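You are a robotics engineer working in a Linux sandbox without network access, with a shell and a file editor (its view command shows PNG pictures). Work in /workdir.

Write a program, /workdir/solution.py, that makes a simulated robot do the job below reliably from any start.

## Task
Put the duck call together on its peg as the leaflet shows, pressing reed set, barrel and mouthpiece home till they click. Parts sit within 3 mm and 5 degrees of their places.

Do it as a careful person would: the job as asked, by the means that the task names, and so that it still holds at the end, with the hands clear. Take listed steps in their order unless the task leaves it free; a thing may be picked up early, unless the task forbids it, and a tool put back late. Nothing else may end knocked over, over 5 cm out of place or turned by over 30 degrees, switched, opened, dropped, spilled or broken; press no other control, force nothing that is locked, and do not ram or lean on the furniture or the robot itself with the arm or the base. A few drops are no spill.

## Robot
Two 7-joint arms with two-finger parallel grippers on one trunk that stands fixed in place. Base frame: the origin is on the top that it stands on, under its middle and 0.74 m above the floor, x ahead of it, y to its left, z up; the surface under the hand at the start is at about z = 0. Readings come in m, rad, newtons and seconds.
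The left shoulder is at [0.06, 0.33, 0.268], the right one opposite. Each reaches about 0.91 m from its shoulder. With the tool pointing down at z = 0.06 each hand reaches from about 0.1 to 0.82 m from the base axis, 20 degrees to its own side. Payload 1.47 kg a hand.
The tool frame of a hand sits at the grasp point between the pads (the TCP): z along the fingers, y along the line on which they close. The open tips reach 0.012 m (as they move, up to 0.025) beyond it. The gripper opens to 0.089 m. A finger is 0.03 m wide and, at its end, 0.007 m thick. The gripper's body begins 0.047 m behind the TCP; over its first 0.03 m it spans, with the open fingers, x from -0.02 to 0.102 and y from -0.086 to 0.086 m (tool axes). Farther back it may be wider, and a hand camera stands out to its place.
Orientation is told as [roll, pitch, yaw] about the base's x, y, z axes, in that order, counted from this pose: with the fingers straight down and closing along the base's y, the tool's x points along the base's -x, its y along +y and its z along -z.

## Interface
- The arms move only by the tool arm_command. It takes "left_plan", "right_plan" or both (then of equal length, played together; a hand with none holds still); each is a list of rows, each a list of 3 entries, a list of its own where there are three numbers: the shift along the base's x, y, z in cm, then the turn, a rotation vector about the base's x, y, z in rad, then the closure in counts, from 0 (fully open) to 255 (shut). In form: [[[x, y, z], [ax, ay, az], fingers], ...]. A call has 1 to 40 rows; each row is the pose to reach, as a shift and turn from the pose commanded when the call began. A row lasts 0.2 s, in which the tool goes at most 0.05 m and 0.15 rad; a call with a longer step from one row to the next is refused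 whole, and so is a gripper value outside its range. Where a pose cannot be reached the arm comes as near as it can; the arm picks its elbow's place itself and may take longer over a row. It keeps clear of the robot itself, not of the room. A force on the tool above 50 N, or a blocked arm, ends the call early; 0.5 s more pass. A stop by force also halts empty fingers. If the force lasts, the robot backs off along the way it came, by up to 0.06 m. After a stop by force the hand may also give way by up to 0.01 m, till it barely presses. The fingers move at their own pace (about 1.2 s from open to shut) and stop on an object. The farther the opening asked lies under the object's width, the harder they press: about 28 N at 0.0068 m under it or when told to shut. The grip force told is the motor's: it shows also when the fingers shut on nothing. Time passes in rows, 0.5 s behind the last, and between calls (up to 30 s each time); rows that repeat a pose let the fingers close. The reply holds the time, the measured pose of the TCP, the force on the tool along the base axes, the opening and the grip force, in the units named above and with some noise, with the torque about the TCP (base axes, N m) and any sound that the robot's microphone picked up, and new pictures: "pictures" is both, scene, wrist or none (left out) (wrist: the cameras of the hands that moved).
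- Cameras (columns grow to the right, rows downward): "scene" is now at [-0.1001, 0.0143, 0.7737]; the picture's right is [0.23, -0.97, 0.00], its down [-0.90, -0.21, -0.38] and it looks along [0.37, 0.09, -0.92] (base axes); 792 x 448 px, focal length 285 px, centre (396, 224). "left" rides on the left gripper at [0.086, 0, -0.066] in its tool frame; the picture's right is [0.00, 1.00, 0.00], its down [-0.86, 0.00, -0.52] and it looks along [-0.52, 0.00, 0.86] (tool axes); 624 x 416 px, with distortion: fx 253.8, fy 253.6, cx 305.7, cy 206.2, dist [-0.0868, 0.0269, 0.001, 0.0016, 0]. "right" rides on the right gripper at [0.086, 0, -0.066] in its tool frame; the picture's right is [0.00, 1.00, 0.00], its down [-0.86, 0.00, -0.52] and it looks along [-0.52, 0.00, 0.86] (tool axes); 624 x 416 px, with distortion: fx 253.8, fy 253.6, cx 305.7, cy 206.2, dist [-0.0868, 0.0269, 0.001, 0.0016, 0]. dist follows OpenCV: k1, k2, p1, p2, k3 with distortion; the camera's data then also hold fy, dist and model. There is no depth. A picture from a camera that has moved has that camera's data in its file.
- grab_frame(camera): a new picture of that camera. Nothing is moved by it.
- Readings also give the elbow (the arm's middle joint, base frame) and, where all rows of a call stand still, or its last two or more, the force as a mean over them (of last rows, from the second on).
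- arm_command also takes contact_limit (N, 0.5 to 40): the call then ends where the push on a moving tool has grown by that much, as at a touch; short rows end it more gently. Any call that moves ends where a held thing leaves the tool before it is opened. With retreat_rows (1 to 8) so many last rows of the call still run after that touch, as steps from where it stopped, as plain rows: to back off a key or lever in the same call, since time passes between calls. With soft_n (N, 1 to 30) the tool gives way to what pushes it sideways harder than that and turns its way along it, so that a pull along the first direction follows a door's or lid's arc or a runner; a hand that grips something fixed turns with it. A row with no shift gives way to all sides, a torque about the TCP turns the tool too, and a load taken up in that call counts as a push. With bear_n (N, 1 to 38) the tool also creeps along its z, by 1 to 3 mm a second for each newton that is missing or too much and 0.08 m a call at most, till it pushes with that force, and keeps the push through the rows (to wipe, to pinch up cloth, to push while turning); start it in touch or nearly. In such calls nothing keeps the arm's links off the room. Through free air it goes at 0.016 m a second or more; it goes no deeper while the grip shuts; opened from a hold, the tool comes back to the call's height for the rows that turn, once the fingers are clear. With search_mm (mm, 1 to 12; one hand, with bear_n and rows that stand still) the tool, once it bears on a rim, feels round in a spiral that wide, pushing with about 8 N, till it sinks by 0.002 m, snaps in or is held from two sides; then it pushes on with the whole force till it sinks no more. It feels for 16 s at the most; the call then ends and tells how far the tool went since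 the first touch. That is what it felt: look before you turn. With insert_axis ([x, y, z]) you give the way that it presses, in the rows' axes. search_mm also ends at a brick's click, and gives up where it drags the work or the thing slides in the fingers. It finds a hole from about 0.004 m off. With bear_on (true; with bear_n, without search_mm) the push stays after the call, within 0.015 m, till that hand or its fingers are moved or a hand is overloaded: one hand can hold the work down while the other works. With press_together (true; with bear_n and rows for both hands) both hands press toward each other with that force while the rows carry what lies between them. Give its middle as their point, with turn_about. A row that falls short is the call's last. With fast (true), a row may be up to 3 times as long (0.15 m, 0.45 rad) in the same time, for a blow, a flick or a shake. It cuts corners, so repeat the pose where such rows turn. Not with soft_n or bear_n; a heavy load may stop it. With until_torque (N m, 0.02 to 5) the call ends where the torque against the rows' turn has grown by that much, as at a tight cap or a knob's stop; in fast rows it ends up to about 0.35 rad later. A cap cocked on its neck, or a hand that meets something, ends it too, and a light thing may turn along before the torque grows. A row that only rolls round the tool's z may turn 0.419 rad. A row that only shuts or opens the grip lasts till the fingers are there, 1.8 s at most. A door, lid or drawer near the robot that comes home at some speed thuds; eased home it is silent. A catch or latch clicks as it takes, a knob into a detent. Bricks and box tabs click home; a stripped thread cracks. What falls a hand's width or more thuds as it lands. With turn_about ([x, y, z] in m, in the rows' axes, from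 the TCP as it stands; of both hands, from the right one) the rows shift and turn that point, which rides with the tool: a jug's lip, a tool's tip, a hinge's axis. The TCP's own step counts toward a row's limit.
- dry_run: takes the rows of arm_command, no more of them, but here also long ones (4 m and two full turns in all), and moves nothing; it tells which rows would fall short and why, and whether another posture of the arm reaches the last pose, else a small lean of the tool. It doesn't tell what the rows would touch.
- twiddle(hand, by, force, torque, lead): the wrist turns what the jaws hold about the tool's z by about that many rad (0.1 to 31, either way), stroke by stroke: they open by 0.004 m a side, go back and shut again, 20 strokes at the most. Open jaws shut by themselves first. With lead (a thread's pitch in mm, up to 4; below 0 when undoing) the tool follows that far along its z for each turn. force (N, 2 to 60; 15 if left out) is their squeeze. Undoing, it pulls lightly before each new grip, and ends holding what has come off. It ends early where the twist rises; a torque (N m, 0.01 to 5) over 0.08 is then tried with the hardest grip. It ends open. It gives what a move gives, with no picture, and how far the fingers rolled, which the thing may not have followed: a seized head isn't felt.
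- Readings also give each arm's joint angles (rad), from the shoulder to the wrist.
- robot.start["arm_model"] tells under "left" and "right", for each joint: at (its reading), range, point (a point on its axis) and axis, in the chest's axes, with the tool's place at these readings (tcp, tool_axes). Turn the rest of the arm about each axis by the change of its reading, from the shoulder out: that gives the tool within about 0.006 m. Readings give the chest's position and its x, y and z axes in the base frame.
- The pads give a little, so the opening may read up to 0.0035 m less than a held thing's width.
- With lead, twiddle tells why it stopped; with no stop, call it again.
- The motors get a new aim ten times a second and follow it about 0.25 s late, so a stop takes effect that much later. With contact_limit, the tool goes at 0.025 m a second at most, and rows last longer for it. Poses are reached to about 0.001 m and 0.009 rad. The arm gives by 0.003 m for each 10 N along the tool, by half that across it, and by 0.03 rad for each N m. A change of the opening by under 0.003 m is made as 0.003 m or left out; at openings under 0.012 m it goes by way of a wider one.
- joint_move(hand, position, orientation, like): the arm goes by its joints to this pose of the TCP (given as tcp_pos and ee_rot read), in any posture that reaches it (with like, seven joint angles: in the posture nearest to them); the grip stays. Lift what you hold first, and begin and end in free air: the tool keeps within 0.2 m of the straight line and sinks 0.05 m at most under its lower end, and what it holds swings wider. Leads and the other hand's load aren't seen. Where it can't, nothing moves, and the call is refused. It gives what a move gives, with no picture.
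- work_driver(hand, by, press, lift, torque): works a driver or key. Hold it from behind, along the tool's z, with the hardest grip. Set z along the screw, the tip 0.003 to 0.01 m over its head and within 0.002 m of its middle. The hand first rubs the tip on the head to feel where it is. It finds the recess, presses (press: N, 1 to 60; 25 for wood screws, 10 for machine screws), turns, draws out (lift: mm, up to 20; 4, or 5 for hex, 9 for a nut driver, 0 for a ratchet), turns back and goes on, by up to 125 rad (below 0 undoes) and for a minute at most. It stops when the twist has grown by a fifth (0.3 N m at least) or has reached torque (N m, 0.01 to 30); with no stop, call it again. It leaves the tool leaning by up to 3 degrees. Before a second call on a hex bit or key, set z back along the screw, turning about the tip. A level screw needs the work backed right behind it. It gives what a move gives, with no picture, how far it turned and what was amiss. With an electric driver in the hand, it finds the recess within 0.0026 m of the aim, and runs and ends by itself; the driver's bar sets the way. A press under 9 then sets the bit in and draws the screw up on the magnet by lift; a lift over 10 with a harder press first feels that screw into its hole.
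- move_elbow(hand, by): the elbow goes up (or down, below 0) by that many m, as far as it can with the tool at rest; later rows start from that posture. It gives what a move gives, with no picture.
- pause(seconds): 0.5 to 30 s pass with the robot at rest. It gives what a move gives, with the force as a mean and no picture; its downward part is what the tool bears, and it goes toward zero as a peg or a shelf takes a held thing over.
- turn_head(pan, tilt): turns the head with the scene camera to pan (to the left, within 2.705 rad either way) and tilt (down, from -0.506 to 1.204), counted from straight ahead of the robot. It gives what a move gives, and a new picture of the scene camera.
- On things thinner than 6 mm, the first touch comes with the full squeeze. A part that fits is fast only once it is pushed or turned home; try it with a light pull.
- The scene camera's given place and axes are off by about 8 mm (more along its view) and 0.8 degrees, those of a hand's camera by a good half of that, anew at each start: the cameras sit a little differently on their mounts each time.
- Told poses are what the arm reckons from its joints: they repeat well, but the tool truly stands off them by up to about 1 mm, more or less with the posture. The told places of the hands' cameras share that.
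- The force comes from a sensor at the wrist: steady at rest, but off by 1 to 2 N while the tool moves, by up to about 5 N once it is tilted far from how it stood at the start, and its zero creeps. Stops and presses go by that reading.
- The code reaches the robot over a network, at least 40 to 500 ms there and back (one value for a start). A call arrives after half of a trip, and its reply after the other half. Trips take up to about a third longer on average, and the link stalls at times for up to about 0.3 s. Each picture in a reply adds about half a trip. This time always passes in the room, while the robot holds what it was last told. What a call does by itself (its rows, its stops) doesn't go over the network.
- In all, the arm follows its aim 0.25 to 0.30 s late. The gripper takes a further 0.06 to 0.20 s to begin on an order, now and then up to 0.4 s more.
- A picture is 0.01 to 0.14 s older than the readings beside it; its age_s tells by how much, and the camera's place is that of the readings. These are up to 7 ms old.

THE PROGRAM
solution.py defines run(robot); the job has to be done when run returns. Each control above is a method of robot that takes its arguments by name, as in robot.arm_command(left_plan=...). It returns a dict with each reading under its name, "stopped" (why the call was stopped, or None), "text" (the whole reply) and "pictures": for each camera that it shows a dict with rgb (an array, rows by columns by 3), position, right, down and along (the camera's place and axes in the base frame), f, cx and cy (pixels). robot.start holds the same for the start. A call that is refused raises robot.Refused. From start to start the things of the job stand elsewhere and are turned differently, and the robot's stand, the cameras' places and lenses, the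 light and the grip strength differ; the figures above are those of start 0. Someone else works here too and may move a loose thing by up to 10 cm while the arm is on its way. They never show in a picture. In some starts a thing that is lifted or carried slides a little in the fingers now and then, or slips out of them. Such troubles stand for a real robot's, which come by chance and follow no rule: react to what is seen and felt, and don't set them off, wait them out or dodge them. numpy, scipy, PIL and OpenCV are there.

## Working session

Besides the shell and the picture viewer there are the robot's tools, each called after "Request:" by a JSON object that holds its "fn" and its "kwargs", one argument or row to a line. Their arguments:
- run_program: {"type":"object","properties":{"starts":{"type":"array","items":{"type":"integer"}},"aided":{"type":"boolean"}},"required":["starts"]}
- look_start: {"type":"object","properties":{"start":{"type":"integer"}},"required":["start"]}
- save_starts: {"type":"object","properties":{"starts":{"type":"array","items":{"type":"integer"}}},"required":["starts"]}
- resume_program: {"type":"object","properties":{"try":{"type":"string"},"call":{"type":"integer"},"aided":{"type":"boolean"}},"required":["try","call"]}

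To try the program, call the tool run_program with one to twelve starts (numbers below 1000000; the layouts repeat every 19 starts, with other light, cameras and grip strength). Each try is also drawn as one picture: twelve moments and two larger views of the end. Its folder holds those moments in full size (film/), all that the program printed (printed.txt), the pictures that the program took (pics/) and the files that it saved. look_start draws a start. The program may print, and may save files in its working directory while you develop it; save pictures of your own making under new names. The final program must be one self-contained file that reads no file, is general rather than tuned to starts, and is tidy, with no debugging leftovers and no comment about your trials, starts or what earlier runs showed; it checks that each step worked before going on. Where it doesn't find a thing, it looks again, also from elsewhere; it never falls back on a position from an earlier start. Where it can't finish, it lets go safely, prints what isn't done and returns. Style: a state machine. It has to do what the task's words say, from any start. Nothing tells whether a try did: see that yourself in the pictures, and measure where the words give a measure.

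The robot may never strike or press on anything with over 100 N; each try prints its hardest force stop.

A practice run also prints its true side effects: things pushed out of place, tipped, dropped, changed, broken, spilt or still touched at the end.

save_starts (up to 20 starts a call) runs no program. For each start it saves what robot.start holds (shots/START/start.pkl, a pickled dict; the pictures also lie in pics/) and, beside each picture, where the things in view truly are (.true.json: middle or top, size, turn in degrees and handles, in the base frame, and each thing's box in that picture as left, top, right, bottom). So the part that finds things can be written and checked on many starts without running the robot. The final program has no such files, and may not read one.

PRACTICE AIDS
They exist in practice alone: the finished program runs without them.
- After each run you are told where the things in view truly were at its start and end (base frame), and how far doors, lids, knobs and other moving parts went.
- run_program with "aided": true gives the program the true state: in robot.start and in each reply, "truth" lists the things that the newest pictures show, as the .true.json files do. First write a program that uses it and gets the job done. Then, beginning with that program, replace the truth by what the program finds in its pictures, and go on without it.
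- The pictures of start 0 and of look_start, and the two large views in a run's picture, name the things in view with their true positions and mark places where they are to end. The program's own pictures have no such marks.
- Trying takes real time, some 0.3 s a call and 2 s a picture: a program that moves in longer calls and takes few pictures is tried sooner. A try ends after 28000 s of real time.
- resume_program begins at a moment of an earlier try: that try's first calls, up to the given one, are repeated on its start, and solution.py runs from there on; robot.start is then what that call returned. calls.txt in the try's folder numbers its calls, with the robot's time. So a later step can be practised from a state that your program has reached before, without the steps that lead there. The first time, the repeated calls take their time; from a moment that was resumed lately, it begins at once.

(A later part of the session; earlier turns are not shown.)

```bash
cd /workdir && cat dev/src/00_head* dev/src/10_kin* dev/src/20_world* dev/src/25_parts* dev/src/30_arm*
```

```text
"""Puts the duck call together on its peg: insert, reed set, barrel, band, mouthpiece.

Lengths are in metres and angles in radians, in the robot's base frame unless said otherwise.
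"""
import cv2
import numpy as np
from scipy import ndimage
from scipy.spatial.transform import Rotation

HANDS = ("left", "right")
SIDE = {"left": 1.0, "right": -1.0}
X, Y, Z = np.eye(3)
DOWN = np.diag([-1.0, 1.0, -1.0])      # tool axes with the fingers down, closing along y
MM = 0.001
DEG = np.pi / 180
HEADINGS = np.arange(12) * np.pi / 6


# ---------------------------------------------------------------- geometry

def turn(vector):
    """Rotation matrix of a rotation vector."""
    return Rotation.from_rotvec(vector).as_matrix()


def turn_of(matrix):
    """Rotation vector of a rotation matrix."""
    return Rotation.from_matrix(matrix).as_rotvec()


def unit(v):
    return v / np.linalg.norm(v, axis=-1, keepdims=True)


def angle_between(a, b):
    return float(np.arccos(np.clip(unit(a) @ unit(b), -1, 1)))


def swing(a, b):
    """The least rotation that takes direction a to direction b."""
    axis = np.cross(a, b)
    if np.linalg.norm(axis) < 1e-9:
        axis = np.cross(a, X if abs(a[0]) < 0.9 else Y)
    return turn(unit(axis) * angle_between(a, b))


def wrap(angle):
    return (angle + np.pi) % (2 * np.pi) - np.pi


def heading_of(v):
    return np.arctan2(v[1], v[0])


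class Pose:
    """A frame: origin p, and axes as the columns of R."""

    def __init__(self, p=(0, 0, 0), R=np.eye(3)):
        self.p, self.R = np.array(p, float), np.array(R, float)

    def __matmul__(self, other):
        return Pose(self.p + self.R @ other.p, self.R @ other.R)

    def __call__(self, points):
        return np.asarray(points) @ self.R.T + self.p

    def inverse(self):
        return Pose(-self.R.T @ self.p, self.R.T)

    def shifted(self, by):
        return Pose(self.p + by, self.R)

    def turned(self, vector, about):
        R = turn(vector)
        return Pose(about + R @ (self.p - about), R @ self.R)

    @property
    def axis(self):
        return self.R[:, 2]


# ---------------------------------------------------------------- arm model

OPEN = 0.0888


def tip_reach(opening):
    """How far the finger tips lie beyond the TCP; the fingers swing on an arc as they close."""
    return np.sqrt(0.055 ** 2 - (0.0355 - (OPEN - opening) / 2) ** 2) - 0.030


def hand_balls(opening):
    """The hand as balls (x, y, z, radius) in the tool frame."""
    tip, half = tip_reach(opening), opening / 2
    balls = [(0.083, y, -0.068, 0.021) for y in (-0.01, 0.01)]
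    balls += [(0.07, 0, -0.1, 0.02), (0.05, 0, -0.13, 0.02), (0, 0, -0.16, 0.045),
              (-0.05, 0, -0.16, 0.025)]
    for s in (-1, 1):
        balls += [(x, s * (half + 0.0035), tip - z, 0.0045)
                  for x in (-0.012, 0, 0.012) for z in (0.0035, 0.012, 0.02, 0.029)]
        balls += [(0, s * (half + 0.007), tip - z, 0.008) for z in (0.023, 0.033, 0.043)]
        balls += [(0, s * (half + 0.02), tip - 0.06, 0.019),
                  (0, s * (half / 2 + 0.042), tip - 0.082, 0.021),
                  (0, s * 0.02, -0.095, 0.04), (0, s * 0.012, -0.125, 0.04)]
    return np.array(balls)


class Kinematics:
    """One arm's forward and inverse kinematics, for many postures at once."""

    # Joint that carries the ball; its centre (ahead, outward, up) from the shoulder with the arm
    # straight up; its radius.
    BALLS = [(1, (0, 0, 0), 0.055), (1, (0, -0.075, 0), 0.055), (1, (0, -0.075, 0.115), 0.06),
             (1, (0, 0, 0.12), 0.055), (2, (0, 0, 0.21), 0.052), (2, (0.0525, 0, 0.293), 0.06),
             (3, (0.0525, 0.08, 0.293), 0.055), (3, (-0.025, 0.08, 0.34), 0.055),
             (3, (-0.025, 0, 0.37), 0.052), (3, (-0.025, 0, 0.44), 0.045),
             (4, (-0.025, 0, 0.51), 0.045), (4, (-0.025, 0.04, 0.57), 0.04),
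             (4, (-0.025, 0.055, 0.6355), 0.045), (5, (-0.025, 0, 0.6355), 0.048),
             (5, (-0.101, 0, 0.615), 0.048), (5, (-0.101, 0, 0.68), 0.045)]

    def __init__(self, start, hand):
        model = start["arm_model"][hand]
        chest = Pose(start["chest position"], np.transpose(start["chest axes"]))
        self.low, self.high = np.transpose(model["range"])
        self.low[4], self.high[4] = -2.1, 2.1       # no postures with the wrist flipped over
        self.points = chest(model["point"])
        self.axes = unit(np.array(model["axis"]) @ chest.R.T)
        tool = chest @ Pose(model["tcp"], turn(turn_of(np.transpose(model["tool_axes"]))))
        R, t = self.links(-np.array([model["at"]]))
        self.tool = Pose(t[0, 6], R[0, 6]) @ tool
        self.points = np.einsum("jab,jb->ja", R[0], self.points) + t[0]
        self.axes = np.einsum("jab,jb->ja", R[0], self.axes)
        self.shoulder = self.points[1]
        self.carrier = [b[0] for b in self.BALLS]
        self.centres = self.shoulder + np.array([b[1] for b in self.BALLS]) * (1, SIDE[hand], 1)
        self.radii = np.array([b[2] for b in self.BALLS])

    def links(self, q):
        """Rigid motion (R, t) of each link for postures q (n x 7)."""
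        R, t = np.eye(3)[None], np.zeros((1, 3))
        Rs, ts = [], []
        for j in range(7):
            K = np.cross(np.eye(3), self.axes[j])
            a = q[:, j, None, None]
            own = np.eye(3) + np.sin(a) * K + (1 - np.cos(a)) * (K @ K)
            t = t + (R @ (self.points[j] - own @ self.points[j])[..., None])[..., 0]
            R = R @ own
            Rs.append(R)
            ts.append(t)
        return np.stack(Rs, 1), np.stack(ts, 1)

    def pose(self, q):
        R, t = self.links(np.array([q]))
        return Pose(t[0, 6], R[0, 6]) @ self.tool

    def solve(self, poses, seeds, rounds=40):
        """Postures near the seeds that reach the poses, and which of them do."""
        goal_p, goal_R = np.array([g.p for g in poses]), np.array([g.R for g in poses])
        q = np.array(seeds, float)
        for _ in range(rounds):
            R, t = self.links(q)
            p = R[:, 6] @ self.tool.p + t[:, 6]
            twist = turn_of(goal_R @ (R[:, 6] @ self.tool.R).transpose(0, 2, 1))
            error = np.hstack([goal_p - p, 0.3 * twist])
            reached = np.linalg.norm(error, axis=1) < 2e-4
            if reached.all():
                break
            axes = np.einsum("njab,jb->nja", R, self.axes)
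            points = np.einsum("njab,jb->nja", R, self.points) + t
            J = np.concatenate([np.cross(axes, p[:, None] - points), 0.3 * axes], 2)
            gram = J.transpose(0, 2, 1) @ J + 2e-4 * np.eye(6)
            step = (J @ np.linalg.solve(gram, error[..., None]))[..., 0]
            step *= 0.5 / np.maximum(np.abs(step).max(1, keepdims=True), 0.5)
            q = np.clip(q + step, self.low + 0.04, self.high - 0.04)
        return q, reached

    def balls(self, q, carried):
        """Ball centres (n x m x 3) and radii of the arm, followed by the carried balls."""
        R, t = self.links(q)
        arm = np.einsum("njab,jb->nja", R[:, self.carrier], self.centres) + t[:, self.carrier]
        hand = self.tool(carried[:, :3]) @ R[:, 6].transpose(0, 2, 1) + t[:, 6, None]
        return np.concatenate([arm, hand], 1), np.r_[self.radii, carried[:, 3]]

    def slack(self, q):
        """How far each posture is from its nearest joint limit."""
        return np.minimum(q - self.low, self.high - q).min(-1)


# ---------------------------------------------------------------- obstacles

class Box:
    def __init__(self, pose, low, high):
        self.pose, self.back = pose, pose.inverse()
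        self.middle, self.half = np.add(low, high) / 2, np.subtract(high, low) / 2

    def distance(self, points):
        d = np.abs(self.back(points) - self.middle) - self.half
        return np.linalg.norm(np.maximum(d, 0), axis=-1) + np.minimum(d.max(-1), 0)

    def corners(self):
        return self.pose(self.middle + self.half * (np.indices((2, 2, 2)).reshape(3, 8).T * 2 - 1))


class Drum:
    """A cylinder from a to b."""

    def __init__(self, a, b, radius):
        a, b = np.array(a, float), np.array(b, float)
        self.middle, self.axis = (a + b) / 2, unit(b - a)
        self.half, self.radius = np.linalg.norm(b - a) / 2, radius

    def distance(self, points):
        d = points - self.middle
        along = d @ self.axis
        out = np.sqrt(np.maximum((d * d).sum(-1) - along ** 2, 0)) - self.radius
        end = np.abs(along) - self.half
        inside = np.minimum(np.maximum(out, end), 0)
        return np.hypot(np.maximum(out, 0), np.maximum(end, 0)) + inside

    def corners(self):
        a = np.arange(16) * np.pi / 8
        ring = self.radius * np.c_[np.cos(a), np.sin(a), 0 * a] @ swing(Z, self.axis).T
        return np.vstack([self.middle + s * self.half * self.axis + ring for s in (-1, 1)])


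WORK_PLACE = Box(Pose(), (0, -0.36, 0), (0.42, 0.36, 0.2))
MAST = [Drum((0, 0, 0), (0, 0, 0.046), 0.051), Drum((0, 0, 0), (0, 0, 0.09), 0.036),
        Box(Pose(), (-0.08, -0.023, 0.088), (0.078, 0.023, 0.116)),
        Drum((-0.01, 0, 0.11), (-0.13, 0, 0.75), 0.022),
        Drum((-0.11, 0, 0.7), (-0.11, 0, 0.9), 0.09)]
COLUMNS = [Drum((0.06, y, 0), (0.06, y, top), radius)
           for y in (-0.33, 0.33) for top, radius in ((0.012, 0.064), (0.2, 0.048))]
COLUMNS += [Box(Pose((0, y, 0)), (-0.045, -0.028, 0), (0.02, 0.028, 0.06)) for y in (-0.33, 0.33)]



# ---------------------------------------------------------------- the things on the bench

def turned(profile, arc=np.pi, count=36):
    """Convex pieces of a solid of revolution from (height, radius) pairs in mm."""
    a = np.linspace(-arc, arc, count + 1)
    rings = [np.c_[r * np.cos(a), r * np.sin(a), np.full(len(a), z)] * MM for z, r in profile]
    return [np.vstack([low, high]) for low, high in zip(rings, rings[1:]) if high[0, 2] > low[0, 2]]


def tube(inner, outer, length):
    """Convex pieces of a tube given in mm."""
    a = np.linspace(-0.21, 0.21, 3)
    piece = np.vstack([np.c_[r * np.cos(a), r * np.sin(a), np.full(3, z)] * MM
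                       for r in (inner, outer) for z in (0, length)])
    return [piece @ turn(Z * k * np.pi / 8).T for k in range(16)]


def brick(low, high):
    """The corners of a box given in mm."""
    return np.stack(np.meshgrid(*zip(low, high)), -1).reshape(-1, 3) * MM


def circle(z, radius, y=0):
    """A level circle given in mm."""
    a = np.arange(36) * np.pi / 18
    return np.c_[radius * np.cos(a), y + radius * np.sin(a), np.full(36, z)] * MM


class Thing:
    """Something that is looked for.

    It has a colour, convex pieces, rims (closed lines on its end faces) and ways it can rest.
    """

    def __init__(self, name, colour, pieces, rims, rests):
        self.name, self.colour, self.pieces, self.rims, self.rests = name, colour, pieces, rims, rests
        self.corners = np.vstack(pieces)
        self.middle = (self.corners.min(0) + self.corners.max(0)) / 2
        self.size = np.ptp(self.corners, axis=0)

    def shapes(self, pose):
        return [Box(pose, piece.min(0), piece.max(0)) for piece in self.pieces]


class Part(Thing):
    """A turned part. Its frame lies in its lower end, with z along it as it is to stand.

    Figures are given in mm. profile: (height, radius) pairs; grip: the heights between which it
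    is gripped; clear, seat: the height of its lower end over the bench where it passes the top
    of the stack, and where it is home; inside: how near to home it is surely in its fit;
    rim: the radius of its bore, or less than zero that of its tenon; slope: the angle (degrees)
    at which it lies on its side.
    """

    def __init__(self, name, colour, profile, rims, grip, clear, seat, inside, rim, clicks,
                 slope=0, pieces=None, rolls=(0,)):
        self.clicks, self.profile = clicks, np.array(profile) * MM
        self.grip, self.clear, self.seat = np.array(grip) * MM, clear * MM, seat * MM
        self.inside, self.rim = inside * MM, rim * MM
        self.length, self.radius = self.profile.max(0)
        self.width = 2 * np.interp(self.grip.mean(), *self.profile.T)
        self.stands = self.length < 6 * self.radius
        rests = [turn(Z * yaw) @ turn(-Y * (90 + slope) * DEG) @ turn(Z * roll * DEG)
                 for yaw in np.arange(16) * np.pi / 8 for roll in rolls]
        rests += [np.eye(3), turn(X * np.pi)] if self.stands else []
        super().__init__(name, colour, pieces or turned(profile), rims, rests)

    def shapes(self, pose):
        return [Drum(pose.p, pose.p + self.length * pose.axis, self.radius)]

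    def balls(self, pose):
        heights = np.linspace(self.radius / 2, self.length - self.radius / 2, 4)
        return np.c_[pose.p + heights[:, None] * pose.axis, np.full(4, self.radius)]


BLOCK_TOP, PEG_TOP = 0.018, 0.046
FLAT = [turn(Z * yaw) for yaw in np.arange(-6, 6) * np.pi / 12]
BLOCK = Thing("peg block", "brown", [brick((-34, -49, 0), (34, 49, 18))],
              [brick((-34, -49, 18), (34, 49, 18))[[0, 2, 6, 4]],
               circle(19, 4, -38), circle(19, 4, 38), circle(46, 4.2)], FLAT)
SOCKET = Thing("socket", "tan", [brick((-22, -34, 0), (22, 34, 5))] + turned([(5, 12.7), (20, 12.7)]),
               [circle(20, 6.4)], FLAT)
INSERT = Part("insert", "dark",
              [(0, 15.8), (3, 15.8), (12, 13.0), (20, 11.5), (29, 11.5), (35, 14.5), (45, 14.5),
               (45, 9.5), (60, 9.5), (63, 8.6)],
              [circle(63, 8.6), circle(63, 6.2), circle(0, 15.8), circle(0, 6.2)],
              grip=(35, 45), clear=46, seat=19, inside=20, rim=6, clicks=False, slope=2)
REED_BODY = [(0, 4.8), (3, 6.0), (13.5, 6.0), (13.5, 7.8), (27, 7.8)]
BOARD = turned([(37, 7.5), (56, 7.5)], 1.65, 18)[0] * (-1, 1, 1)
REED = Part("reed set", "white", REED_BODY + [(56, 7.8)], [BOARD[19:]],
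            grip=(15.5, 27), clear=82, seat=68.3, inside=9, rim=-6, clicks=True,
            rolls=(0, 90, 180, 270), pieces=turned(REED_BODY) + turned([(27, 7.4), (37, 7.4)]) + [BOARD])
REED_HEAD = Thing("end of the tone board", "white", [BOARD[19:]], [], [])
BARREL = Part("barrel", "green",
              [(0, 14.5), (3, 16.2), (14, 16.2), (21, 14.0), (28, 16.2), (50, 16.2), (50, 12.5),
               (69, 12.5), (72, 11.3)], [circle(72, 10), circle(0, 10)],
              grip=(28, 50), clear=124.3, seat=64, inside=14, rim=10, clicks=True)
BAND = Part("band", "brass", [(0, 17.4), (12, 17.4)],
            [circle(z, r) for z in (0, 12) for r in (13.5, 17.4)],
            grip=(2, 12), clear=136, seat=114, inside=17, rim=13, clicks=False,
            pieces=tube(13.3, 17.4, 12))
MOUTHPIECE = Part("mouthpiece", "dark", [(0, 16.2), (8, 16.2), (19, 12.6), (24, 13.6), (28, 13.4)],
                  [circle(28, 13.4), circle(28, 7.6), circle(0, 16.2), circle(0, 13)],
                  grip=(2, 8), clear=136, seat=126, inside=8.5, rim=13, clicks=True, slope=7)
PARTS = (INSERT, REED, BARREL, BAND, MOUTHPIECE)
# ---------------------------------------------------------------- moving an arm

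class Setback(Exception):
    """A step did not work; the state machine decides what to do about it."""


class Rig:
    """The robot with its newest readings, and what is known to be in its way."""

    def __init__(self, robot):
        self.robot, self.reading = robot, robot.start
        self.obstacles, self.clicks = {}, 0
        self.arms = {hand: Arm(self, hand) for hand in HANDS}

    def room_for(self, centres, radii, touch=()):
        """Free space round balls; bigger ones are given more room.

        Small ones (the fingers and their load) may come up to the things named in touch.
        """
        exempt = np.where(radii < 0.0195, 1.0, 0.0)
        near = centres[..., 2] + exempt * ("bench" in touch)
        for name, shapes in self.obstacles.items():
            for shape in shapes:
                near = np.minimum(near, shape.distance(centres) + exempt * (name in touch))
        near -= 0.25 * radii
        for shape in MAST + COLUMNS:
            near = np.minimum(near, shape.distance(centres) - 0.012 * (shape in COLUMNS) * (1 - exempt))
        return near - radii

    def call(self, control, **arguments):
        self.reading = getattr(self.robot, control)(**arguments)
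        self.clicks += any(sound in str(self.reading.get("heard")) for sound in ("snap", "click"))
        return self.reading


class Arm:
    GAPS = (0.025, 0.01)        # the room that is wanted on the way, and the least that will do
    PARKED = (1.0, -0.35, -1.7, 1.6, -0.35, 1.55)

    def __init__(self, rig, hand):
        self.rig, self.hand = rig, hand
        self.model = Kinematics(rig.robot.start, hand)
        self.closure, self.mount = 0, NOMINAL_MOUNT
        self.load = np.zeros((0, 4))        # what the hand holds, as balls in the tool frame
        self.failed = []                    # postures that turned out to be of no use
        self.zero = np.zeros((2, 3))        # what force and torque read with nothing touched
        self.random = np.random.default_rng(0)

    def read(self, name):
        return np.array(self.rig.reading[f"{self.hand}_{name}"], float)

    @property
    def pose(self):
        return Pose(self.read("tcp_pos"),
                    Rotation.from_euler("xyz", self.read("ee_rot")).as_matrix() @ DOWN)

    @property
    def q(self):
        return self.read("joint angles")

    @property
    def opening(self):
        return min(float(self.read("grip_width")), OPEN)

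    @property
    def force(self):
        return self.read("contact_force") - self.zero[0]

    @property
    def torque(self):
        return self.read("wrist_torque") - self.zero[1]

    @property
    def other(self):
        return self.rig.arms[HANDS[self.hand == "left"]]

    def own_side(self, point):
        return np.multiply(point, (1, SIDE[self.hand], 1))

    def carried(self):
        return np.vstack([hand_balls(self.opening), self.load])

    # -- planning

    def gap(self, q, carried=None, touch=(), alone=False):
        """Least free space round the arm in each posture; alone takes the other arm as parked."""
        carried = self.carried() if carried is None else carried
        centres, radii = self.model.balls(np.atleast_2d(q), carried)
        gap = self.rig.room_for(centres[:, 4:], radii[4:], touch).min(1)
        big = np.flatnonzero(radii > 0.018)
        wrist = big[big >= 12]
        their_q = self.other.parked() if alone else self.other.q
        theirs, their_radii = self.other.model.balls(their_q[None], self.other.carried())
        wide = their_radii > 0.018
        pairs = [(centres[:, wrist], radii[wrist], centres[:, :5], radii[:5]),
                 (centres[:, big], radii[big], theirs[:, wide], their_radii[wide] + 0.028)]
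        for a, ra, b, rb in pairs:
            apart = np.linalg.norm(a[:, :, None] - b[:, None], axis=-1) - ra[:, None] - rb
            gap = np.minimum(gap, apart.min((1, 2)))
        return gap

    def postures(self, poses):
        """Postures that reach the poses: (index of the pose, posture), several for each."""
        seeds, index = [], []
        for i, pose in enumerate(poses):
            to = pose.p - 0.2 * pose.axis - self.model.shoulder
            heading = -SIDE[self.hand] * heading_of(to)
            for twist in (-0.9, 0.0, 0.9):
                for wrist, roll in ((0, -2.0), (0, 0.0), (0, 2.0), (-1.5, 0.0), (1.5, 0.0)):
                    seeds.append((heading - twist, -0.3, twist, 2.4, wrist, 1.0, roll))
                    index.append(i)
        index = np.array(index)
        q, reached = self.model.solve([poses[i] for i in index], seeds)
        return index[reached], q[reached]

    def strain(self, q):
        """How awkward postures are: near a joint's limit, twisted, or with the elbow low."""
        elbow = self.model.balls(q, np.zeros((0, 4)))[0][:, 5, 2]
        return (6 * np.maximum(0.35 - self.model.slack(q), 0) + 0.25 * np.abs(q[:, 2])
                + 0.1 * np.abs(q[:, 4]) + 8 * np.maximum(0.45 - elbow, 0))

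    def distrust(self, q):
        """The number of failed postures that are much like a posture."""
        return sum(np.abs(q - failed)[:6].max() < 0.35 for failed in self.failed)

    def follow(self, q, goals, steps=4):
        """Postures (steps x n x 7) on straight ways from q to the goals; which ways succeed."""
        R, t = self.model.links(q)
        starts = [Pose(t[i, 6], R[i, 6]) @ self.model.tool for i in range(len(q))]
        twists = turn_of(np.array([g.R @ s.R.T for s, g in zip(starts, goals)]))
        way, fine = [], np.ones(len(q), bool)
        for share in np.arange(1, steps + 1) / steps:
            between = [Pose(s.p + share * (g.p - s.p), turned @ s.R)
                       for s, g, turned in zip(starts, goals, turn(share * twists))]
            after, reached = self.model.solve(between, q, 12)
            fine &= reached & (np.abs(after - q).max(1) < 0.7)
            way.append(after)
            q = after
        return np.array(way), fine

    def low_ways(self, goal):
        """Ways on which the load goes straight toward its goal and rises late, the lowest first."""
        shares = np.linspace(0, 1, 13)[1:, None]
        seeds = self.q + shares * (goal - self.q)
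        tools, load = [self.model.pose(q) for q in seeds], self.load[:, :3].mean(0)
        a, b = self.model.pose(self.q)(load), tools[-1](load)
        for rise_from, lift in ((0.5, 0.0), (0.25, 0.0), (0.0, 0.0), (0.0, 0.04)):
            points = a + shares * (b - a)
            points[:, 2:] = (a[2] + (b - a)[2] * ramp(shares, rise_from, rise_from + 0.35)
                             + lift * np.sin(np.pi * shares))
            q, reached = self.model.solve([tool.shifted(point - tool(load))
                                           for tool, point in zip(tools, points)], seeds)
            if reached.all() and np.abs(np.diff([self.q, *q], axis=0))[:, :6].max() < 0.6:
                yield list(q)

    def route(self, goal):
        """Corner postures of a free way through joint space, or None."""
        start = self.q

        def free(corners, wanted):
            path = np.vstack([np.linspace(a, b, int(np.abs(b - a).max() / 0.035) + 2)
                              for a, b in zip(corners, corners[1:])])
            gaps = self.gap(path)
            # Near its ends a way need not have more room than they have.
            need = [gaps[k] - 2 * MM + 0.04 * np.abs(path - path[k]).max(1) for k in (0, -1)]
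            return (gaps > np.minimum(wanted, np.minimum(*need))).all()

        for way in self.low_ways(goal) if len(self.load) else ():
            if free([start, *way], 0.015):
                return way
        if free([start, goal], self.GAPS[0]):
            return [goal]
        ends = [self.model.pose(start), self.model.pose(goal)]
        raised = [Pose((*e.p[:2], max(e.p[2] + 0.03, height)), e.R)
                  for height in (0.15, 0.22, 0.34) for e in ends]
        above = self.model.solve(raised, [start, goal] * 3)[0].reshape(3, 2, 7)
        ways = [[]] + [way for a, b in above for way in ([a], [b], [a, b])]
        for spread in np.linspace(0.2, 1.0, 90):
            a, b = above[self.random.integers(3)]
            via = (a + b) / 2 + spread * self.random.normal(size=7) * (1, 0.7, 0.7, 0.7, 1, 1, 1)
            via = np.clip(via, self.model.low + 0.1, self.model.high - 0.1)
            if self.gap(via)[0] > self.GAPS[1]:
                ways += [[via], [a, via, b]]
        ways.sort(key=lambda w: np.linalg.norm(np.diff([start, *w, goal], axis=0), axis=1).sum())
        tries = [(w, self.GAPS[0]) for w in ways[:25]] + [(w, self.GAPS[1]) for w in ways]
        return next(([*w, goal] for w, wanted in tries if free([start, *w, goal], wanted)), None)

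    # -- moving

    def travel(self, goal):
        """Goes through free air to a posture; tells whether it got there."""
        corners = self.route(goal)
        if corners is None:
            return False
        for corner in corners:
            start = self.q
            stride = np.array((1, 1, 1, 1, 1.5, 1.5, 3)) * (0.2 if len(self.load) else 1)
            count = int((np.abs(corner - start) / stride).max()) + 1
            for q in np.linspace(start, corner, count + 1)[1:]:
                pose = self.model.pose(q)
                angles = Rotation.from_matrix(pose.R @ DOWN).as_euler("xyz")
                try:
                    reply = self.rig.call("joint_move", hand=self.hand, position=pose.p.tolist(),
                                          orientation=angles.tolist(), like=q.tolist())
                except self.rig.robot.Refused:
                    return False
                if reply["stopped"]:
                    raise Setback(f"a move was stopped: {reply['stopped']}")
                if np.abs(self.q - q).max() > 0.5:
                    return False
        return True

    def options(self, ways, carried=None, touch=(), alone=False):
        """Postures from which ways can be followed, best first, as (cost, way's index, posture).

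        A way is a list of tool poses: a start in free air, then the ends of straight moves.
        """
        index, first = self.postures([way[0] for way in ways])
        if not len(first):
            return []
        _, distinct = np.unique(np.c_[index, np.round(first / 0.35)], axis=0, return_index=True)
        index, first = index[distinct], first[distinct]
        gap = self.gap(first, carried, alone=alone) - 0.004
        strain, q = self.strain(first), first
        for leg in range(1, len(ways[0])):
            steps, fine = self.follow(q, [ways[i][leg] for i in index])
            for q in steps:
                gap = np.minimum(gap, np.where(fine, self.gap(q, carried, touch, alone), -1))
                strain = np.maximum(strain, self.strain(q))
        cost = strain + 0.06 * np.abs(first - self.q).sum(1) + 2e4 * np.maximum(0.014 - gap, 0) ** 2
        cost += [2 * self.distrust(q) ** 2 for q in first]
        return [(cost[k], index[k], first[k]) for k in np.argsort(cost) if gap[k] > 0]

    def begin(self, q, way):
        """Travels to a way's start in a posture, and tells whether the way is open from there."""
        if self.travel(q) and all(self.can_glide(pose) for pose in way[1:]):
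            return True
        self.failed.append(q)
        return False

    def reach(self, ways, costs=None, carried=None, touch=()):
        """Travels to the start of whichever way is easiest; returns its index, or None."""
        options = self.options(ways, carried, touch)
        if costs is not None:
            options.sort(key=lambda option: option[0] + costs[option[1]])
        distrust = [self.distrust(q) for _, _, q in options[:20]]
        for before, (_, i, q) in zip(distrust, options):
            if self.distrust(q) == before and self.begin(q, ways[i]):
                return i
        return None

    def parked(self):
        return np.r_[self.PARKED, np.clip(self.q[6], -2.5, 2.5)]

    def park(self):
        """Folds the arm away to its own side."""
        return np.abs(self.parked() - self.q).max() < 0.1 or self.travel(self.parked())

    def rows(self, goal, step, hold=0):
        here = self.pose
        shift, twist = goal.p - here.p, turn_of(goal.R @ here.R.T)
        count = int(np.ceil(max(np.linalg.norm(shift) / step, np.linalg.norm(twist) / 0.12, 1)))
        count = min(count, 40 - hold)
        shares = np.r_[np.arange(1, count + 1) / count, np.ones(hold)]
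        return [[(100 * s * shift).tolist(), (s * twist).tolist(), self.closure] for s in shares]

    def can_glide(self, goal):
        reply = self.rig.robot.dry_run(**{self.hand + "_plan": self.rows(goal, 0.02)})
        return "fall short" not in reply["text"]

    def glide(self, goal, step=0.025, hold=0, **options):
        """Moves the tool straight to a pose; returns the reply."""
        plan = {self.hand + "_plan": self.rows(goal, step, hold)}
        return self.rig.call("arm_command", pictures="none", **plan, **options)

    def settle(self, goal, **options):
        """Glides to a pose and trims what error is left."""
        for _ in range(3):
            if self.glide(goal, hold=1, **options)["stopped"]:
                raise Setback(f"a move was stopped: {self.rig.reading['stopped']}")
            here = self.pose
            if (np.linalg.norm(goal.p - here.p) < 0.4 * MM
                    and np.linalg.norm(turn_of(goal.R @ here.R.T)) < 0.006):
                break

    def nudge(self, shift):
        """Shifts the tool's aim a little, and lets the force settle."""
        row = [(100 * np.array(shift)).tolist(), [0, 0, 0], self.closure]
        self.rig.call("arm_command", pictures="none", **{self.hand + "_plan": [row] * 3})

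    def tare(self):
        self.nudge((0, 0, 0))
        self.zero = self.read("contact_force"), self.read("wrist_torque")

    def grip(self, opening):
        self.closure = int(np.clip(round(255 * (1 - opening / OPEN)), 0, 255))
        self.rig.call("arm_command", pictures="none",
                      **{self.hand + "_plan": [[[0, 0, 0], [0, 0, 0], self.closure]] * 2})
```

```bash
cd /workdir && cat dev/src/40_view* dev/src/45_sight* dev/src/47_mount*
```

```text
# ---------------------------------------------------------------- pictures

NOMINAL_MOUNT = Pose((0.0865, 0, -0.0661),
                     turn(turn_of([[0, -0.856, -0.517], [1, 0, 0], [0, -0.517, 0.856]])))
FIELD = np.float32([(-1.7, -1.2), (1.7, -1.2), (1.7, 1.2), (-1.7, 1.2)])    # on the plane z = 1


def ramp(x, zero, one):
    return np.clip((x - zero) / (one - zero), 0, 1)


def disc(radius):
    return cv2.getStructuringElement(cv2.MORPH_ELLIPSE, (2 * int(radius) + 1,) * 2)


def finger_pieces(opening):
    """What the hand camera sees of its own fingers, as convex pieces in the tool frame."""
    pieces = [brick((-15, 0, -46), (16.5, 7.2, -1)), brick((-9, 0, -46), (9, 14.5, -23)),
              np.vstack([brick((-13, 1, -56), (17, 28, -42)), brick((-13, 15, -85), (17, 62, -70))])]
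    return [(piece + (0, opening / 2, tip_reach(opening))) * (1, s, 1)
            for piece in pieces for s in (-1, 1)]


class View:
    """A picture of a hand camera, with the tool's pose and opening when it was taken."""

    def __init__(self, picture, tool, opening, mount):
        self.tool, self.opening, self.mount = tool, opening, mount
        self.focal = np.array([picture["f"], picture.get("fy", picture["f"])])
        self.centre = np.array([picture["cx"], picture["cy"]])
        self.dist = np.array(picture.get("dist", np.zeros(5)), float)
        self.rgb = cv2.GaussianBlur(picture["rgb"].astype(np.float32), (0, 0), 0.7)
        self.height, self.width = self.rgb.shape[:2]
        self.in_the_way = self.robot = self.hidden = self.ground = self.tone = self.colours = None

    @property
    def camera(self):
        return self.tool @ self.mount

    def pixels(self, points):
        """Pixels of points given in the camera's frame."""
        x, y = np.clip(points[..., :2] / np.maximum(points[..., 2:], 0.005), -2.5, 2.5).T
        k1, k2, p1, p2, k3 = self.dist
        r2 = np.minimum(x * x + y * y, 3.2)
        radial = 1 + r2 * (k1 + r2 * (k2 + r2 * k3))
        bent = (x * radial + 2 * p1 * x * y + p2 * (r2 + 2 * x * x),
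                y * radial + 2 * p2 * x * y + p1 * (r2 + 2 * y * y))
        return np.transpose(bent) * self.focal + self.centre

    def project(self, points):
        return self.pixels(self.camera.inverse()(points))

    def scale(self, point):
        """Pixels to the metre at a point."""
        return self.focal[0] / max(self.camera.inverse()(point)[2], 0.02)

    def at_height(self, pixels, z):
        """Where the pixels' rays meet the level z."""
        seen = (np.reshape(pixels, (-1, 1, 2)) - self.centre) / self.focal
        xy = cv2.undistortPoints(seen, np.eye(3), self.dist)[:, 0]
        camera = self.camera
        rays = np.c_[xy, np.ones(len(xy))] @ camera.R.T
        return camera.p + rays * ((z - camera.p[2]) / np.minimum(rays[:, 2], -1e-3))[:, None]

    def lookup(self, image, pixels, outside=0):
        """The image's values at the nearest pixels."""
        u, v = np.round(pixels).astype(int).T
        inside = (u >= 0) & (u < self.width) & (v >= 0) & (v < self.height)
        return np.where(inside, image[v * inside, u * inside], outside)

    def paint(self, pieces, pose=Pose()):
        """The silhouette of a body."""
        mask = np.zeros((self.height, self.width), np.uint8)
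        to_camera = self.camera.inverse() @ pose
        for piece in pieces:
            corners = in_front(to_camera(piece))
            if len(corners) < 3:
                continue
            flat = hull_of(corners)[1]
            if len(flat) > 2 and np.abs(flat).max() > 1.5:
                area, flat = cv2.intersectConvexConvex(np.float32(100 * flat), 100 * FIELD)
                flat = flat[:, 0] / 100 if area > 0 else []
            if len(flat) > 2:
                flat = np.linspace(flat, np.roll(flat, -1, 0), 4, False, axis=1).reshape(-1, 2)
                pixels = self.pixels(np.c_[flat, np.ones(len(flat))])
                cv2.fillPoly(mask, [np.int32(np.round(16 * pixels))], 1, shift=4)
        return mask

    def study(self, in_the_way):
        """Marks what the robot hides, and rates each pixel for each colour against the bench's."""
        hidden = self.paint(finger_pieces(self.opening), self.tool) | self.paint(in_the_way)
        hidden[-28:] = 1
        self.in_the_way = in_the_way
        self.robot = cv2.dilate(hidden, disc(2)) > 0
        grid = np.mgrid[:self.width:4, :self.height:4].reshape(2, -1).T
        x, y, _ = self.at_height(grid, 0).T
        near = (x > -0.05) & (x < 0.38) & (np.abs(y) < 0.4) & (self.lookup(self.robot, grid) == 0)
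        u, v = (grid[near] if near.sum() > 400 else grid).T
        self.tone = self.rgb / np.maximum(np.median(self.rgb[v, u], 0), 1)
        r, g, b = cv2.split(self.tone)
        red, blue = r - g - 0.06 * (1 - g), b - g + 0.3 * (1 - g)
        scale = self.focal[0] / max(self.camera.p[2], 0.12)
        shade = cv2.morphologyEx(np.minimum(g[::4, ::4], 1.05), cv2.MORPH_CLOSE, disc(0.008 * scale))
        light = g / np.maximum(cv2.resize(cv2.blur(shade, (5, 5)), g.shape[::-1]), 0.3)
        green = ramp((g - r) / (g + r + 0.1), 0.08, 0.2)
        sheen = np.maximum(ramp(blue, 0.1, 0.2), ramp(red, 0.04, 0.08) * ramp(blue, -0.12, -0.05))
        dark = np.maximum(ramp(light, 0.55, 0.38), sheen * ramp(light, 1.0, 0.8))
        white = ramp(blue, 0.1, 0.25) * ramp(light, 0.42, 0.62) * ramp(red, 0.05, 0) * (1 - green)
        cork = ramp(red, -0.02, 0.04) * cv2.morphologyEx(white, cv2.MORPH_CLOSE, disc(0.007 * scale))
        self.colours = {
            "green": np.maximum(green, 0.45 * ramp(g, 0.2, 0.1)),
            "dark": dark * (1 - green),
            "white": np.maximum(white, cork),
            "brass": ramp(blue / (g + 0.2), -0.06, -0.2) * ramp(light, 0.25, 0.4) * (1 - green),
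            "brown": np.maximum(ramp(red, 0.03, 0.08), ramp(red, -0.04, 0) * ramp(blue, 0.08, 0.16))
            * ramp(light, 0.25, 0.4),
            "tan": ramp(red, 0.01, 0.045) * ramp(red, 0.2, 0.13) * ramp(light, 0.7, 0.9),
            "bench": ramp(np.abs(red), 0.07, 0.04) * ramp(np.abs(blue), 0.2, 0.12) * ramp(g, 0.3, 0.4)}
        self.cover({})

    def cover(self, places):
        """Allows for things whose places are known: parts hide what is there, fixtures are ground."""
        self.hidden, self.ground = self.robot, self.colours["bench"]
        for thing, pose in places.items():
            mask = cv2.dilate(self.paint(thing.pieces, pose), disc(2)) > 0
            if thing in PARTS:
                self.hidden = self.hidden | mask
            else:
                self.ground = np.maximum(self.ground, mask)


def sample(image, pixels):
    """Interpolated values of an image at an n x m x 2 array of pixels."""
    return cv2.remap(image, pixels.astype(np.float32), None, cv2.INTER_LINEAR,
                     borderMode=cv2.BORDER_REPLICATE)


def find_steps(image, pixels, normals, reach):
    """Along each normal, the offset of the strongest step and its size.

    In a one-channel image only falling steps count; in a colour image any change does.
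    """
    side = 3 if reach < 4 else 5
    offsets = np.arange(-2 * reach - side, 2 * reach + side + 1) / 2
    lines = sample(image, pixels[:, None] + offsets[:, None] * normals[:, None])
    kernel = np.r_[np.ones(side), 0, -np.ones(side)] / side
    step = ndimage.correlate1d(lines, kernel, axis=1)[:, side:-side]
    step = np.linalg.norm(step, axis=2) if step.ndim == 3 else step
    offsets = offsets[side:-side]
    best = np.clip((step * (1 - 0.3 * (offsets / reach) ** 2)).argmax(1), 1, len(offsets) - 2)
    before, peak, after = (step[np.arange(len(best)), best + k] for k in (-1, 0, 1))
    bend = np.minimum(before - 2 * peak + after, -1e-6)
    return offsets[best] + np.clip(0.5 * (before - after) / bend, -1, 1) / 2, peak


def adjust(pixels_of, x, normals, offsets, weights, spread, scale):
    """Robust least squares: parameters that move an outline by the offsets along its normals.

    The parameters are held near zero within their spreads. A common swelling of the outline, as
    blur and sharpening make it, is solved for as well. Returns them and the offsets left over.
    """
    here = pixels_of(x)
    J = np.transpose([((pixels_of(x + 0.01 * d) - here) * normals).sum(1) / 0.01
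                      for d in np.diag(spread)] + [np.full(len(here), 0.3)])
    left = offsets
    for soft in (4, 2, 1, 1):
        w = weights / (1 + (left / (soft * scale)) ** 2) / (2 * scale) ** 2
        step = np.linalg.solve((J.T * w) @ J + np.eye(len(x) + 1),
                               (J.T * w) @ offsets - np.r_[x / spread, 0])
        left = offsets - J @ step
    return x + step[:-1] * spread, left


def in_front(corners, near=0.01):
    """What lies in front of the camera of a convex piece in its frame."""
    front, back = corners[corners[:, 2] > near], corners[corners[:, 2] <= near, None]
    cuts = front + (back - front) * (near - front[:, 2:]) / (back - front)[..., 2:]
    return np.vstack([front, cuts.reshape(-1, 3)])


def hull_of(corners):
    """A convex piece in the camera's frame: its outline's corners, in 3D and on the plane z = 1."""
    flat = corners[:, :2] / np.maximum(corners[:, 2:], 0.005)
    order = cv2.convexHull(np.float32(1000 * flat), returnPoints=False)[:, 0]
    order = order[np.abs(flat[order] - flat[np.roll(order, 1)]).sum(1) > 1e-5]
    return corners[order], flat[order]


def depth_inside(flat_points, hulls):
    """How deep each point lies inside each of the flat hulls (below zero: outside)."""
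    sides = np.vstack([np.roll(flat, -1, 0) - flat for flat in hulls])
    inward = np.c_[-sides[:, 1], sides[:, 0]] / np.hypot(*sides.T)[:, None]
    depth = flat_points @ inward.T - (inward * np.vstack(hulls)).sum(1)
    return np.minimum.reduceat(depth, np.cumsum([0] + [len(flat) for flat in hulls[:-1]]), axis=1)


def spaced(view, corners, spacing):
    """Points evenly spaced in the picture round a closed line in the camera's frame; their sides."""
    sides = np.roll(corners, -1, 0) - corners
    way = np.r_[0, np.cumsum(np.hypot(*(view.pixels(corners + sides) - view.pixels(corners)).T))]
    at = np.interp(np.arange(spacing / 2, min(way[-1], 2000), spacing), way, np.arange(len(way)))
    k = at.astype(int) % len(corners)
    return np.c_[corners[k] + (at % 1)[:, None] * sides[k], sides[k]]


def outline(view, thing, pose, spacing=2.0):
    """Points (in the thing's frame) on its rims and outer edge, and their normals in the picture."""
    to_camera = view.camera.inverse() @ pose
    hulls = [hull_of(to_camera(piece)) for piece in thing.pieces]
    line = np.vstack([spaced(view, corners, spacing) for corners, _ in hulls])
    flat = line[:, :2] / np.maximum(line[:, 2:3], 0.005)
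    line = line[depth_inside(flat, [flat for _, flat in hulls]).max(1) < 0.05 / view.focal[0]]
    eye = to_camera.inverse().p
    rims = [spaced(view, to_camera(rim), spacing) for rim in thing.rims
            if unit(eye - rim[0])[2] * np.sign(rim[0, 2] - thing.middle[2]) > 0.25]
    if sum(len(rim) for rim in rims):
        rims = np.vstack(rims)
        apart = np.linalg.norm(view.pixels(line[:, :3])[:, None] - view.pixels(rims[:, :3]), axis=2)
        line = np.vstack([line[apart.min(1) > 4], rims])
    points = line[:, :3]
    along = view.pixels(points + 1e-4 * unit(line[:, 3:])) - view.pixels(points)
    along /= np.maximum(np.linalg.norm(along, axis=1, keepdims=True), 1e-9)
    return to_camera.inverse()(points), np.c_[along[:, 1], -along[:, 0]]


# ---------------------------------------------------------------- finding things

def nudged(pose, frame, x):
    """The pose after a shift x[:3] and a turn x[3:] along and about the frame's axes."""
    return pose.turned(frame.R @ x[3:], frame.p).shifted(frame.R @ x[:3])


def edges(view, thing, pose, reach):
    """Where a thing's outline is seen: points on the thing, normals, offsets and weights."""
    points, normals = outline(view, thing, pose)
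    pixels = view.project(pose(points))
    reach = int(np.clip(round(reach * view.scale(pose(thing.middle))), 2, 14))
    seen = np.all([~view.lookup(view.hidden, pixels + k * normals, True) for k in (-1.5, 1.5)], 0)
    if not seen.any():
        return points[seen], normals[seen], np.zeros(0), np.zeros(0)
    offsets, steps = find_steps(np.sqrt(view.tone + 0.05), pixels[seen], normals[seen], reach)
    return points[seen], normals[seen], offsets, ramp(steps, 0.02, 0.12)


def fit(thing, pose, views, frame, spread, reaches):
    """Fits a thing's outline to the pictures, within spreads along and about the frame's axes.

    Returns the pose, and the share of the outline that lies on edges in the pictures.
    """
    x, support = np.zeros(6), 0.0
    for reach in reaches:
        found = [edges(view, thing, nudged(pose, frame, x), reach) for view in views]
        normals, offsets, weights = (np.concatenate([f[k] for f in found]) for k in (1, 2, 3))
        if len(offsets) < 10:
            return pose, 0.0

        def pixels_of(x):
            moved = nudged(pose, frame, x)
            return np.vstack([view.project(moved(f[0])) for view, f in zip(views, found)])

        x, left = adjust(pixels_of, x, normals, offsets, weights, np.array(spread), 0.4)
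        support = float(np.mean(weights * ramp(np.abs(left), 1.4, 0.5)))
    return nudged(pose, frame, x), support


def overlap(thing, pose, view):
    """How well a thing's colour fills its silhouette and ends there; how clearly it lies on open
    ground; and the share of the silhouette that is in sight."""
    mask = view.paint(thing.pieces, pose)
    scale = view.scale(pose(thing.middle))
    rim = cv2.dilate(mask, disc(2 + 0.004 * scale)) > cv2.dilate(mask, disc(1))
    inside, rim = (mask > 0) & ~view.hidden, rim & ~view.hidden
    framed = view.lookup(np.ones_like(mask), view.project(pose(thing.corners[::3]))).mean()
    share = framed * inside.sum() / max(mask.sum(), 1)
    if share < 0.2 or not rim.any():
        return 0.0, 0.0, 0.0
    colour = view.colours[thing.colour]
    score = colour[inside].sum() / (inside.sum() + colour[rim].sum())
    return float(score), float(ramp(view.ground[rim].mean(), 0.1, 0.5)), float(share)


def resting(thing, R, x, y, level):
    """The pose of a thing that rests on a level, with its middle over (x, y)."""
    return Pose(np.r_[(x, y) - (R @ thing.middle)[:2], level - (thing.corners @ R[2]).min()], R)


def together(thing, a, b):
    return np.linalg.norm(a(thing.middle) - b(thing.middle)) < 0.03


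def guesses(thing, view, level_at):
    """Resting poses that match patches of the thing's colour in one picture, with their scores."""
    colour = np.float32(view.colours[thing.colour] * ~view.hidden)
    signed = 2 * colour - ~view.hidden
    scale = view.focal[0] / max(view.camera.p[2], 0.1)
    patch = (cv2.GaussianBlur(colour, (0, 0), 0.4 * scale * np.median(thing.size))
             - cv2.GaussianBlur(colour, (0, 0), 0.8 * scale * thing.size.max()))
    patch *= 0.2 + cv2.GaussianBlur(view.ground * ~view.hidden, (0, 0), 0.6 * scale * thing.size.max())
    peaks = np.argwhere((patch == cv2.dilate(patch, disc(4))) & (patch > 0.04))[:, ::-1]
    seeds = [(pixel, level_at(view.at_height(pixel, 0.015)[0]))
             for pixel in sorted(peaks, key=lambda p: -patch[p[1], p[0]])]
    found = []
    for pixel, level in [seed for seed in seeds if seed[1] is not None][:6]:
        best = []
        for R in thing.rests:
            height = resting(thing, R, 0, 0, level)(thing.middle)[2]
            middle = view.at_height(pixel, height)[0]
            mask = view.paint(thing.pieces, resting(thing, R, *middle[:2], level))
            u, v, w, h = cv2.boundingRect(mask)
            play = int(0.35 * thing.size.max() * view.scale(middle)) + 2
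            if w * h:
                window = cv2.copyMakeBorder(signed, *[play] * 4, cv2.BORDER_CONSTANT)
                gain = cv2.matchTemplate(window[v:v + h + 2 * play, u:u + w + 2 * play],
                                         np.float32(mask[v:v + h, u:u + w]), cv2.TM_CCORR)
                _, top, _, at = cv2.minMaxLoc(gain)
                middle = view.at_height(pixel + at - play, height)[0]
                best.append((top, resting(thing, R, *middle[:2], level)))
        for _, pose in sorted(best, key=lambda b: -b[0])[:4 + len(best) // 16]:
            score, open_ground, share = overlap(thing, pose, view)
            found.append((score * open_ground * ramp(share, 0.2, 0.6), pose))
    return found


def fit_resting(thing, pose, views, propped=False, doubtful=False):
    """Fits a thing that rests level, or propped up; returns its pose and how well it matches.

    A doubtful match counts only as far as it lies on open ground, and less outside the work place.
    """
    frame = Pose(pose(thing.middle), turn(Z * heading_of(pose.axis)))
    rise, pitch = (0.008, 0.3) if propped else (1e-6, 1e-5)
    roll = 0.5 if abs(pose.axis[2]) < 0.7 else pitch
    pose, support = fit(thing, pose, views, frame, (0.01, 0.01, rise, roll, pitch, 0.3),
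                        np.array((6, 4, 2, 1, 1) if propped else (2, 1, 1)) * MM)
    scores, open_ground, shares = np.transpose([overlap(thing, pose, view) for view in views])
    if doubtful:
        scores *= open_ground * (1 - 0.2 * ramp(WORK_PLACE.distance(pose.p), 0, 0.2))
    return pose, scores @ shares / max(shares.sum(), 0.6) * (0.4 + 0.6 * support)


def find(thing, views, level_at, vacant):
    """The resting pose on a vacant spot that best matches the pictures, and how well (0 to 1)."""
    found = [guess for view in views for guess in guesses(thing, view, level_at)]
    tried, best = [], (None, 0.0)
    for score, pose in sorted(found, key=lambda g: -g[0]):
        near = [t for t in tried if together(thing, pose, t)]
        fresh = all(np.linalg.norm(pose.p - t.p) > 0.008 or np.abs(pose.R - t.R).max() > 0.5
                    for t in near)
        most = 12 if best[1] and together(thing, pose, best[0]) else 3
        if score > 0.25 and fresh and len(near) < most and len(tried) < 30 and vacant(thing, pose):
            tried.append(pose)
            best = max(best, fit_resting(thing, pose, views, doubtful=True), key=lambda b: b[1])
    if len(views) > 1 and 0.2 < best[1] < 0.55:
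        propped = fit_resting(thing, best[0], views, propped=True, doubtful=True)
        best = propped if propped[1] > best[1] + 0.1 else best
    return best


# ---------------------------------------------------------------- where a camera sits on its hand

# Edges of the open finger on the tool's +y side: start, end (mm), and how many points to test.
FINGER_EDGES = [((8.1, 58.1, -24), (8.2, 58.0, -13), 14), ((16.09, 51.16, -1), (16.09, 51.13, 8), 8),
                ((15.07, 49.6, 10.36), (15.07, 46.8, 10.36), 4),
                ((10, 44.37, 10.5), (-11, 44.42, 10.5), 12),
                ((-14.23, 44.35, 7), (-14.23, 44.32, -20), 16)]


def calibrate(views):
    """A camera's pose in the tool frame from the open fingers in its pictures; None if unclear."""
    points = np.vstack([np.linspace(a, b, n) for a, b, n in FINGER_EDGES]) * MM
    along = np.vstack([np.tile(unit(np.subtract(b, a)), (n, 1)) for a, b, n in FINGER_EDGES])
    points = np.vstack([points, points * (1, -1, 1)])
    along = np.vstack([along, along * (-1, 1, -1)])
    dark = -np.mean([view.rgb.mean(2) for view in views], 0)
    spread = np.r_[np.array((5, 3, 6)) * MM, np.full(3, 0.35 * DEG)]

    def mount(x):
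        return nudged(NOMINAL_MOUNT, Pose(NOMINAL_MOUNT.p), x)

    def pixels_of(x, points=points):
        return views[0].pixels(mount(x).inverse()(points))

    def normals_of(x):
        return unit(pixels_of(x, points + 1e-4 * along) - pixels_of(x))[:, ::-1] * (-1, 1)

    x = np.zeros(6)
    shifts = np.mgrid[-44:45, -44:45].reshape(2, -1).T
    offsets = []
    for pixels, normals in zip(np.split(pixels_of(x), 2), np.split(normals_of(x), 2)):
        inner, outer = (sample(dark, pixels + k * normals + shifts[:, None]) for k in (-4, 4))
        contrast = np.minimum((inner - outer) / (10 - inner - outer), 0.5).sum(1)
        offsets.append(normals @ shifts[contrast.argmax()])
    x = adjust(pixels_of, x, normals_of(x), np.concatenate(offsets), 1.0, spread, 3.0)[0]
    for reach, scale in ((8, 1.0), (4, 0.5), (2, 0.15), (2, 0.15)):
        offsets, steps = find_steps(dark, pixels_of(x), normals_of(x), reach)
        x, left = adjust(pixels_of, x, normals_of(x), offsets, ramp(steps, 3, 12), spread, scale)
    return mount(x) if np.mean((np.abs(left) < 0.7) & (steps > 5)) > 0.7 else None


# ---------------------------------------------------------------- free space

class Room:
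    """The space over the bench. It counts as full except where the bench was seen through it."""

    LOW, CELL, SHAPE, CEILING = np.array((-0.3, -0.9, 0.005)), 0.01, (110, 180, 42), 0.28

    def __init__(self):
        self.cells = self.LOW + self.CELL * np.indices(self.SHAPE).reshape(3, -1).T
        self.full = self.cells[:, 2] < self.CEILING
        self.measure()

    def carve(self, views, known):
        """Empties the cells in front of the bench, or of convex pieces that are known otherwise."""
        for view in views:
            free = np.uint8(view.colours["bench"] > 0.5) | cv2.dilate(view.paint(known), disc(5))
            free = cv2.morphologyEx(free, cv2.MORPH_OPEN, disc(2))
            _, patches, stats, _ = cv2.connectedComponentsWithStats(free)
            free &= stats[patches, cv2.CC_STAT_AREA] > 2000
            _, patches, stats, _ = cv2.connectedComponentsWithStats(1 - free)
            free |= stats[patches, cv2.CC_STAT_AREA] < 60
            free &= 1 - view.paint(finger_pieces(view.opening), view.tool)
            index = np.flatnonzero(self.full)
            local = view.camera.inverse()(self.cells[index])
            ahead = np.abs(local[:, :2]).max(1) < 1.6 * local[:, 2]
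            self.full[index[ahead & (view.lookup(free, view.pixels(local)) > 0)]] = False
        self.measure()

    def measure(self):
        full = np.logical_and.accumulate(self.full.reshape(self.SHAPE), axis=2)     # nothing floats
        self.full = full.ravel()
        self.field = (ndimage.distance_transform_edt(~full) - 0.7) * self.CELL

    def distance(self, points):
        at = ((points - self.LOW) / self.CELL).reshape(-1, 3).T
        return ndimage.map_coordinates(self.field, at, order=1, mode="nearest").reshape(points.shape[:-1])
```

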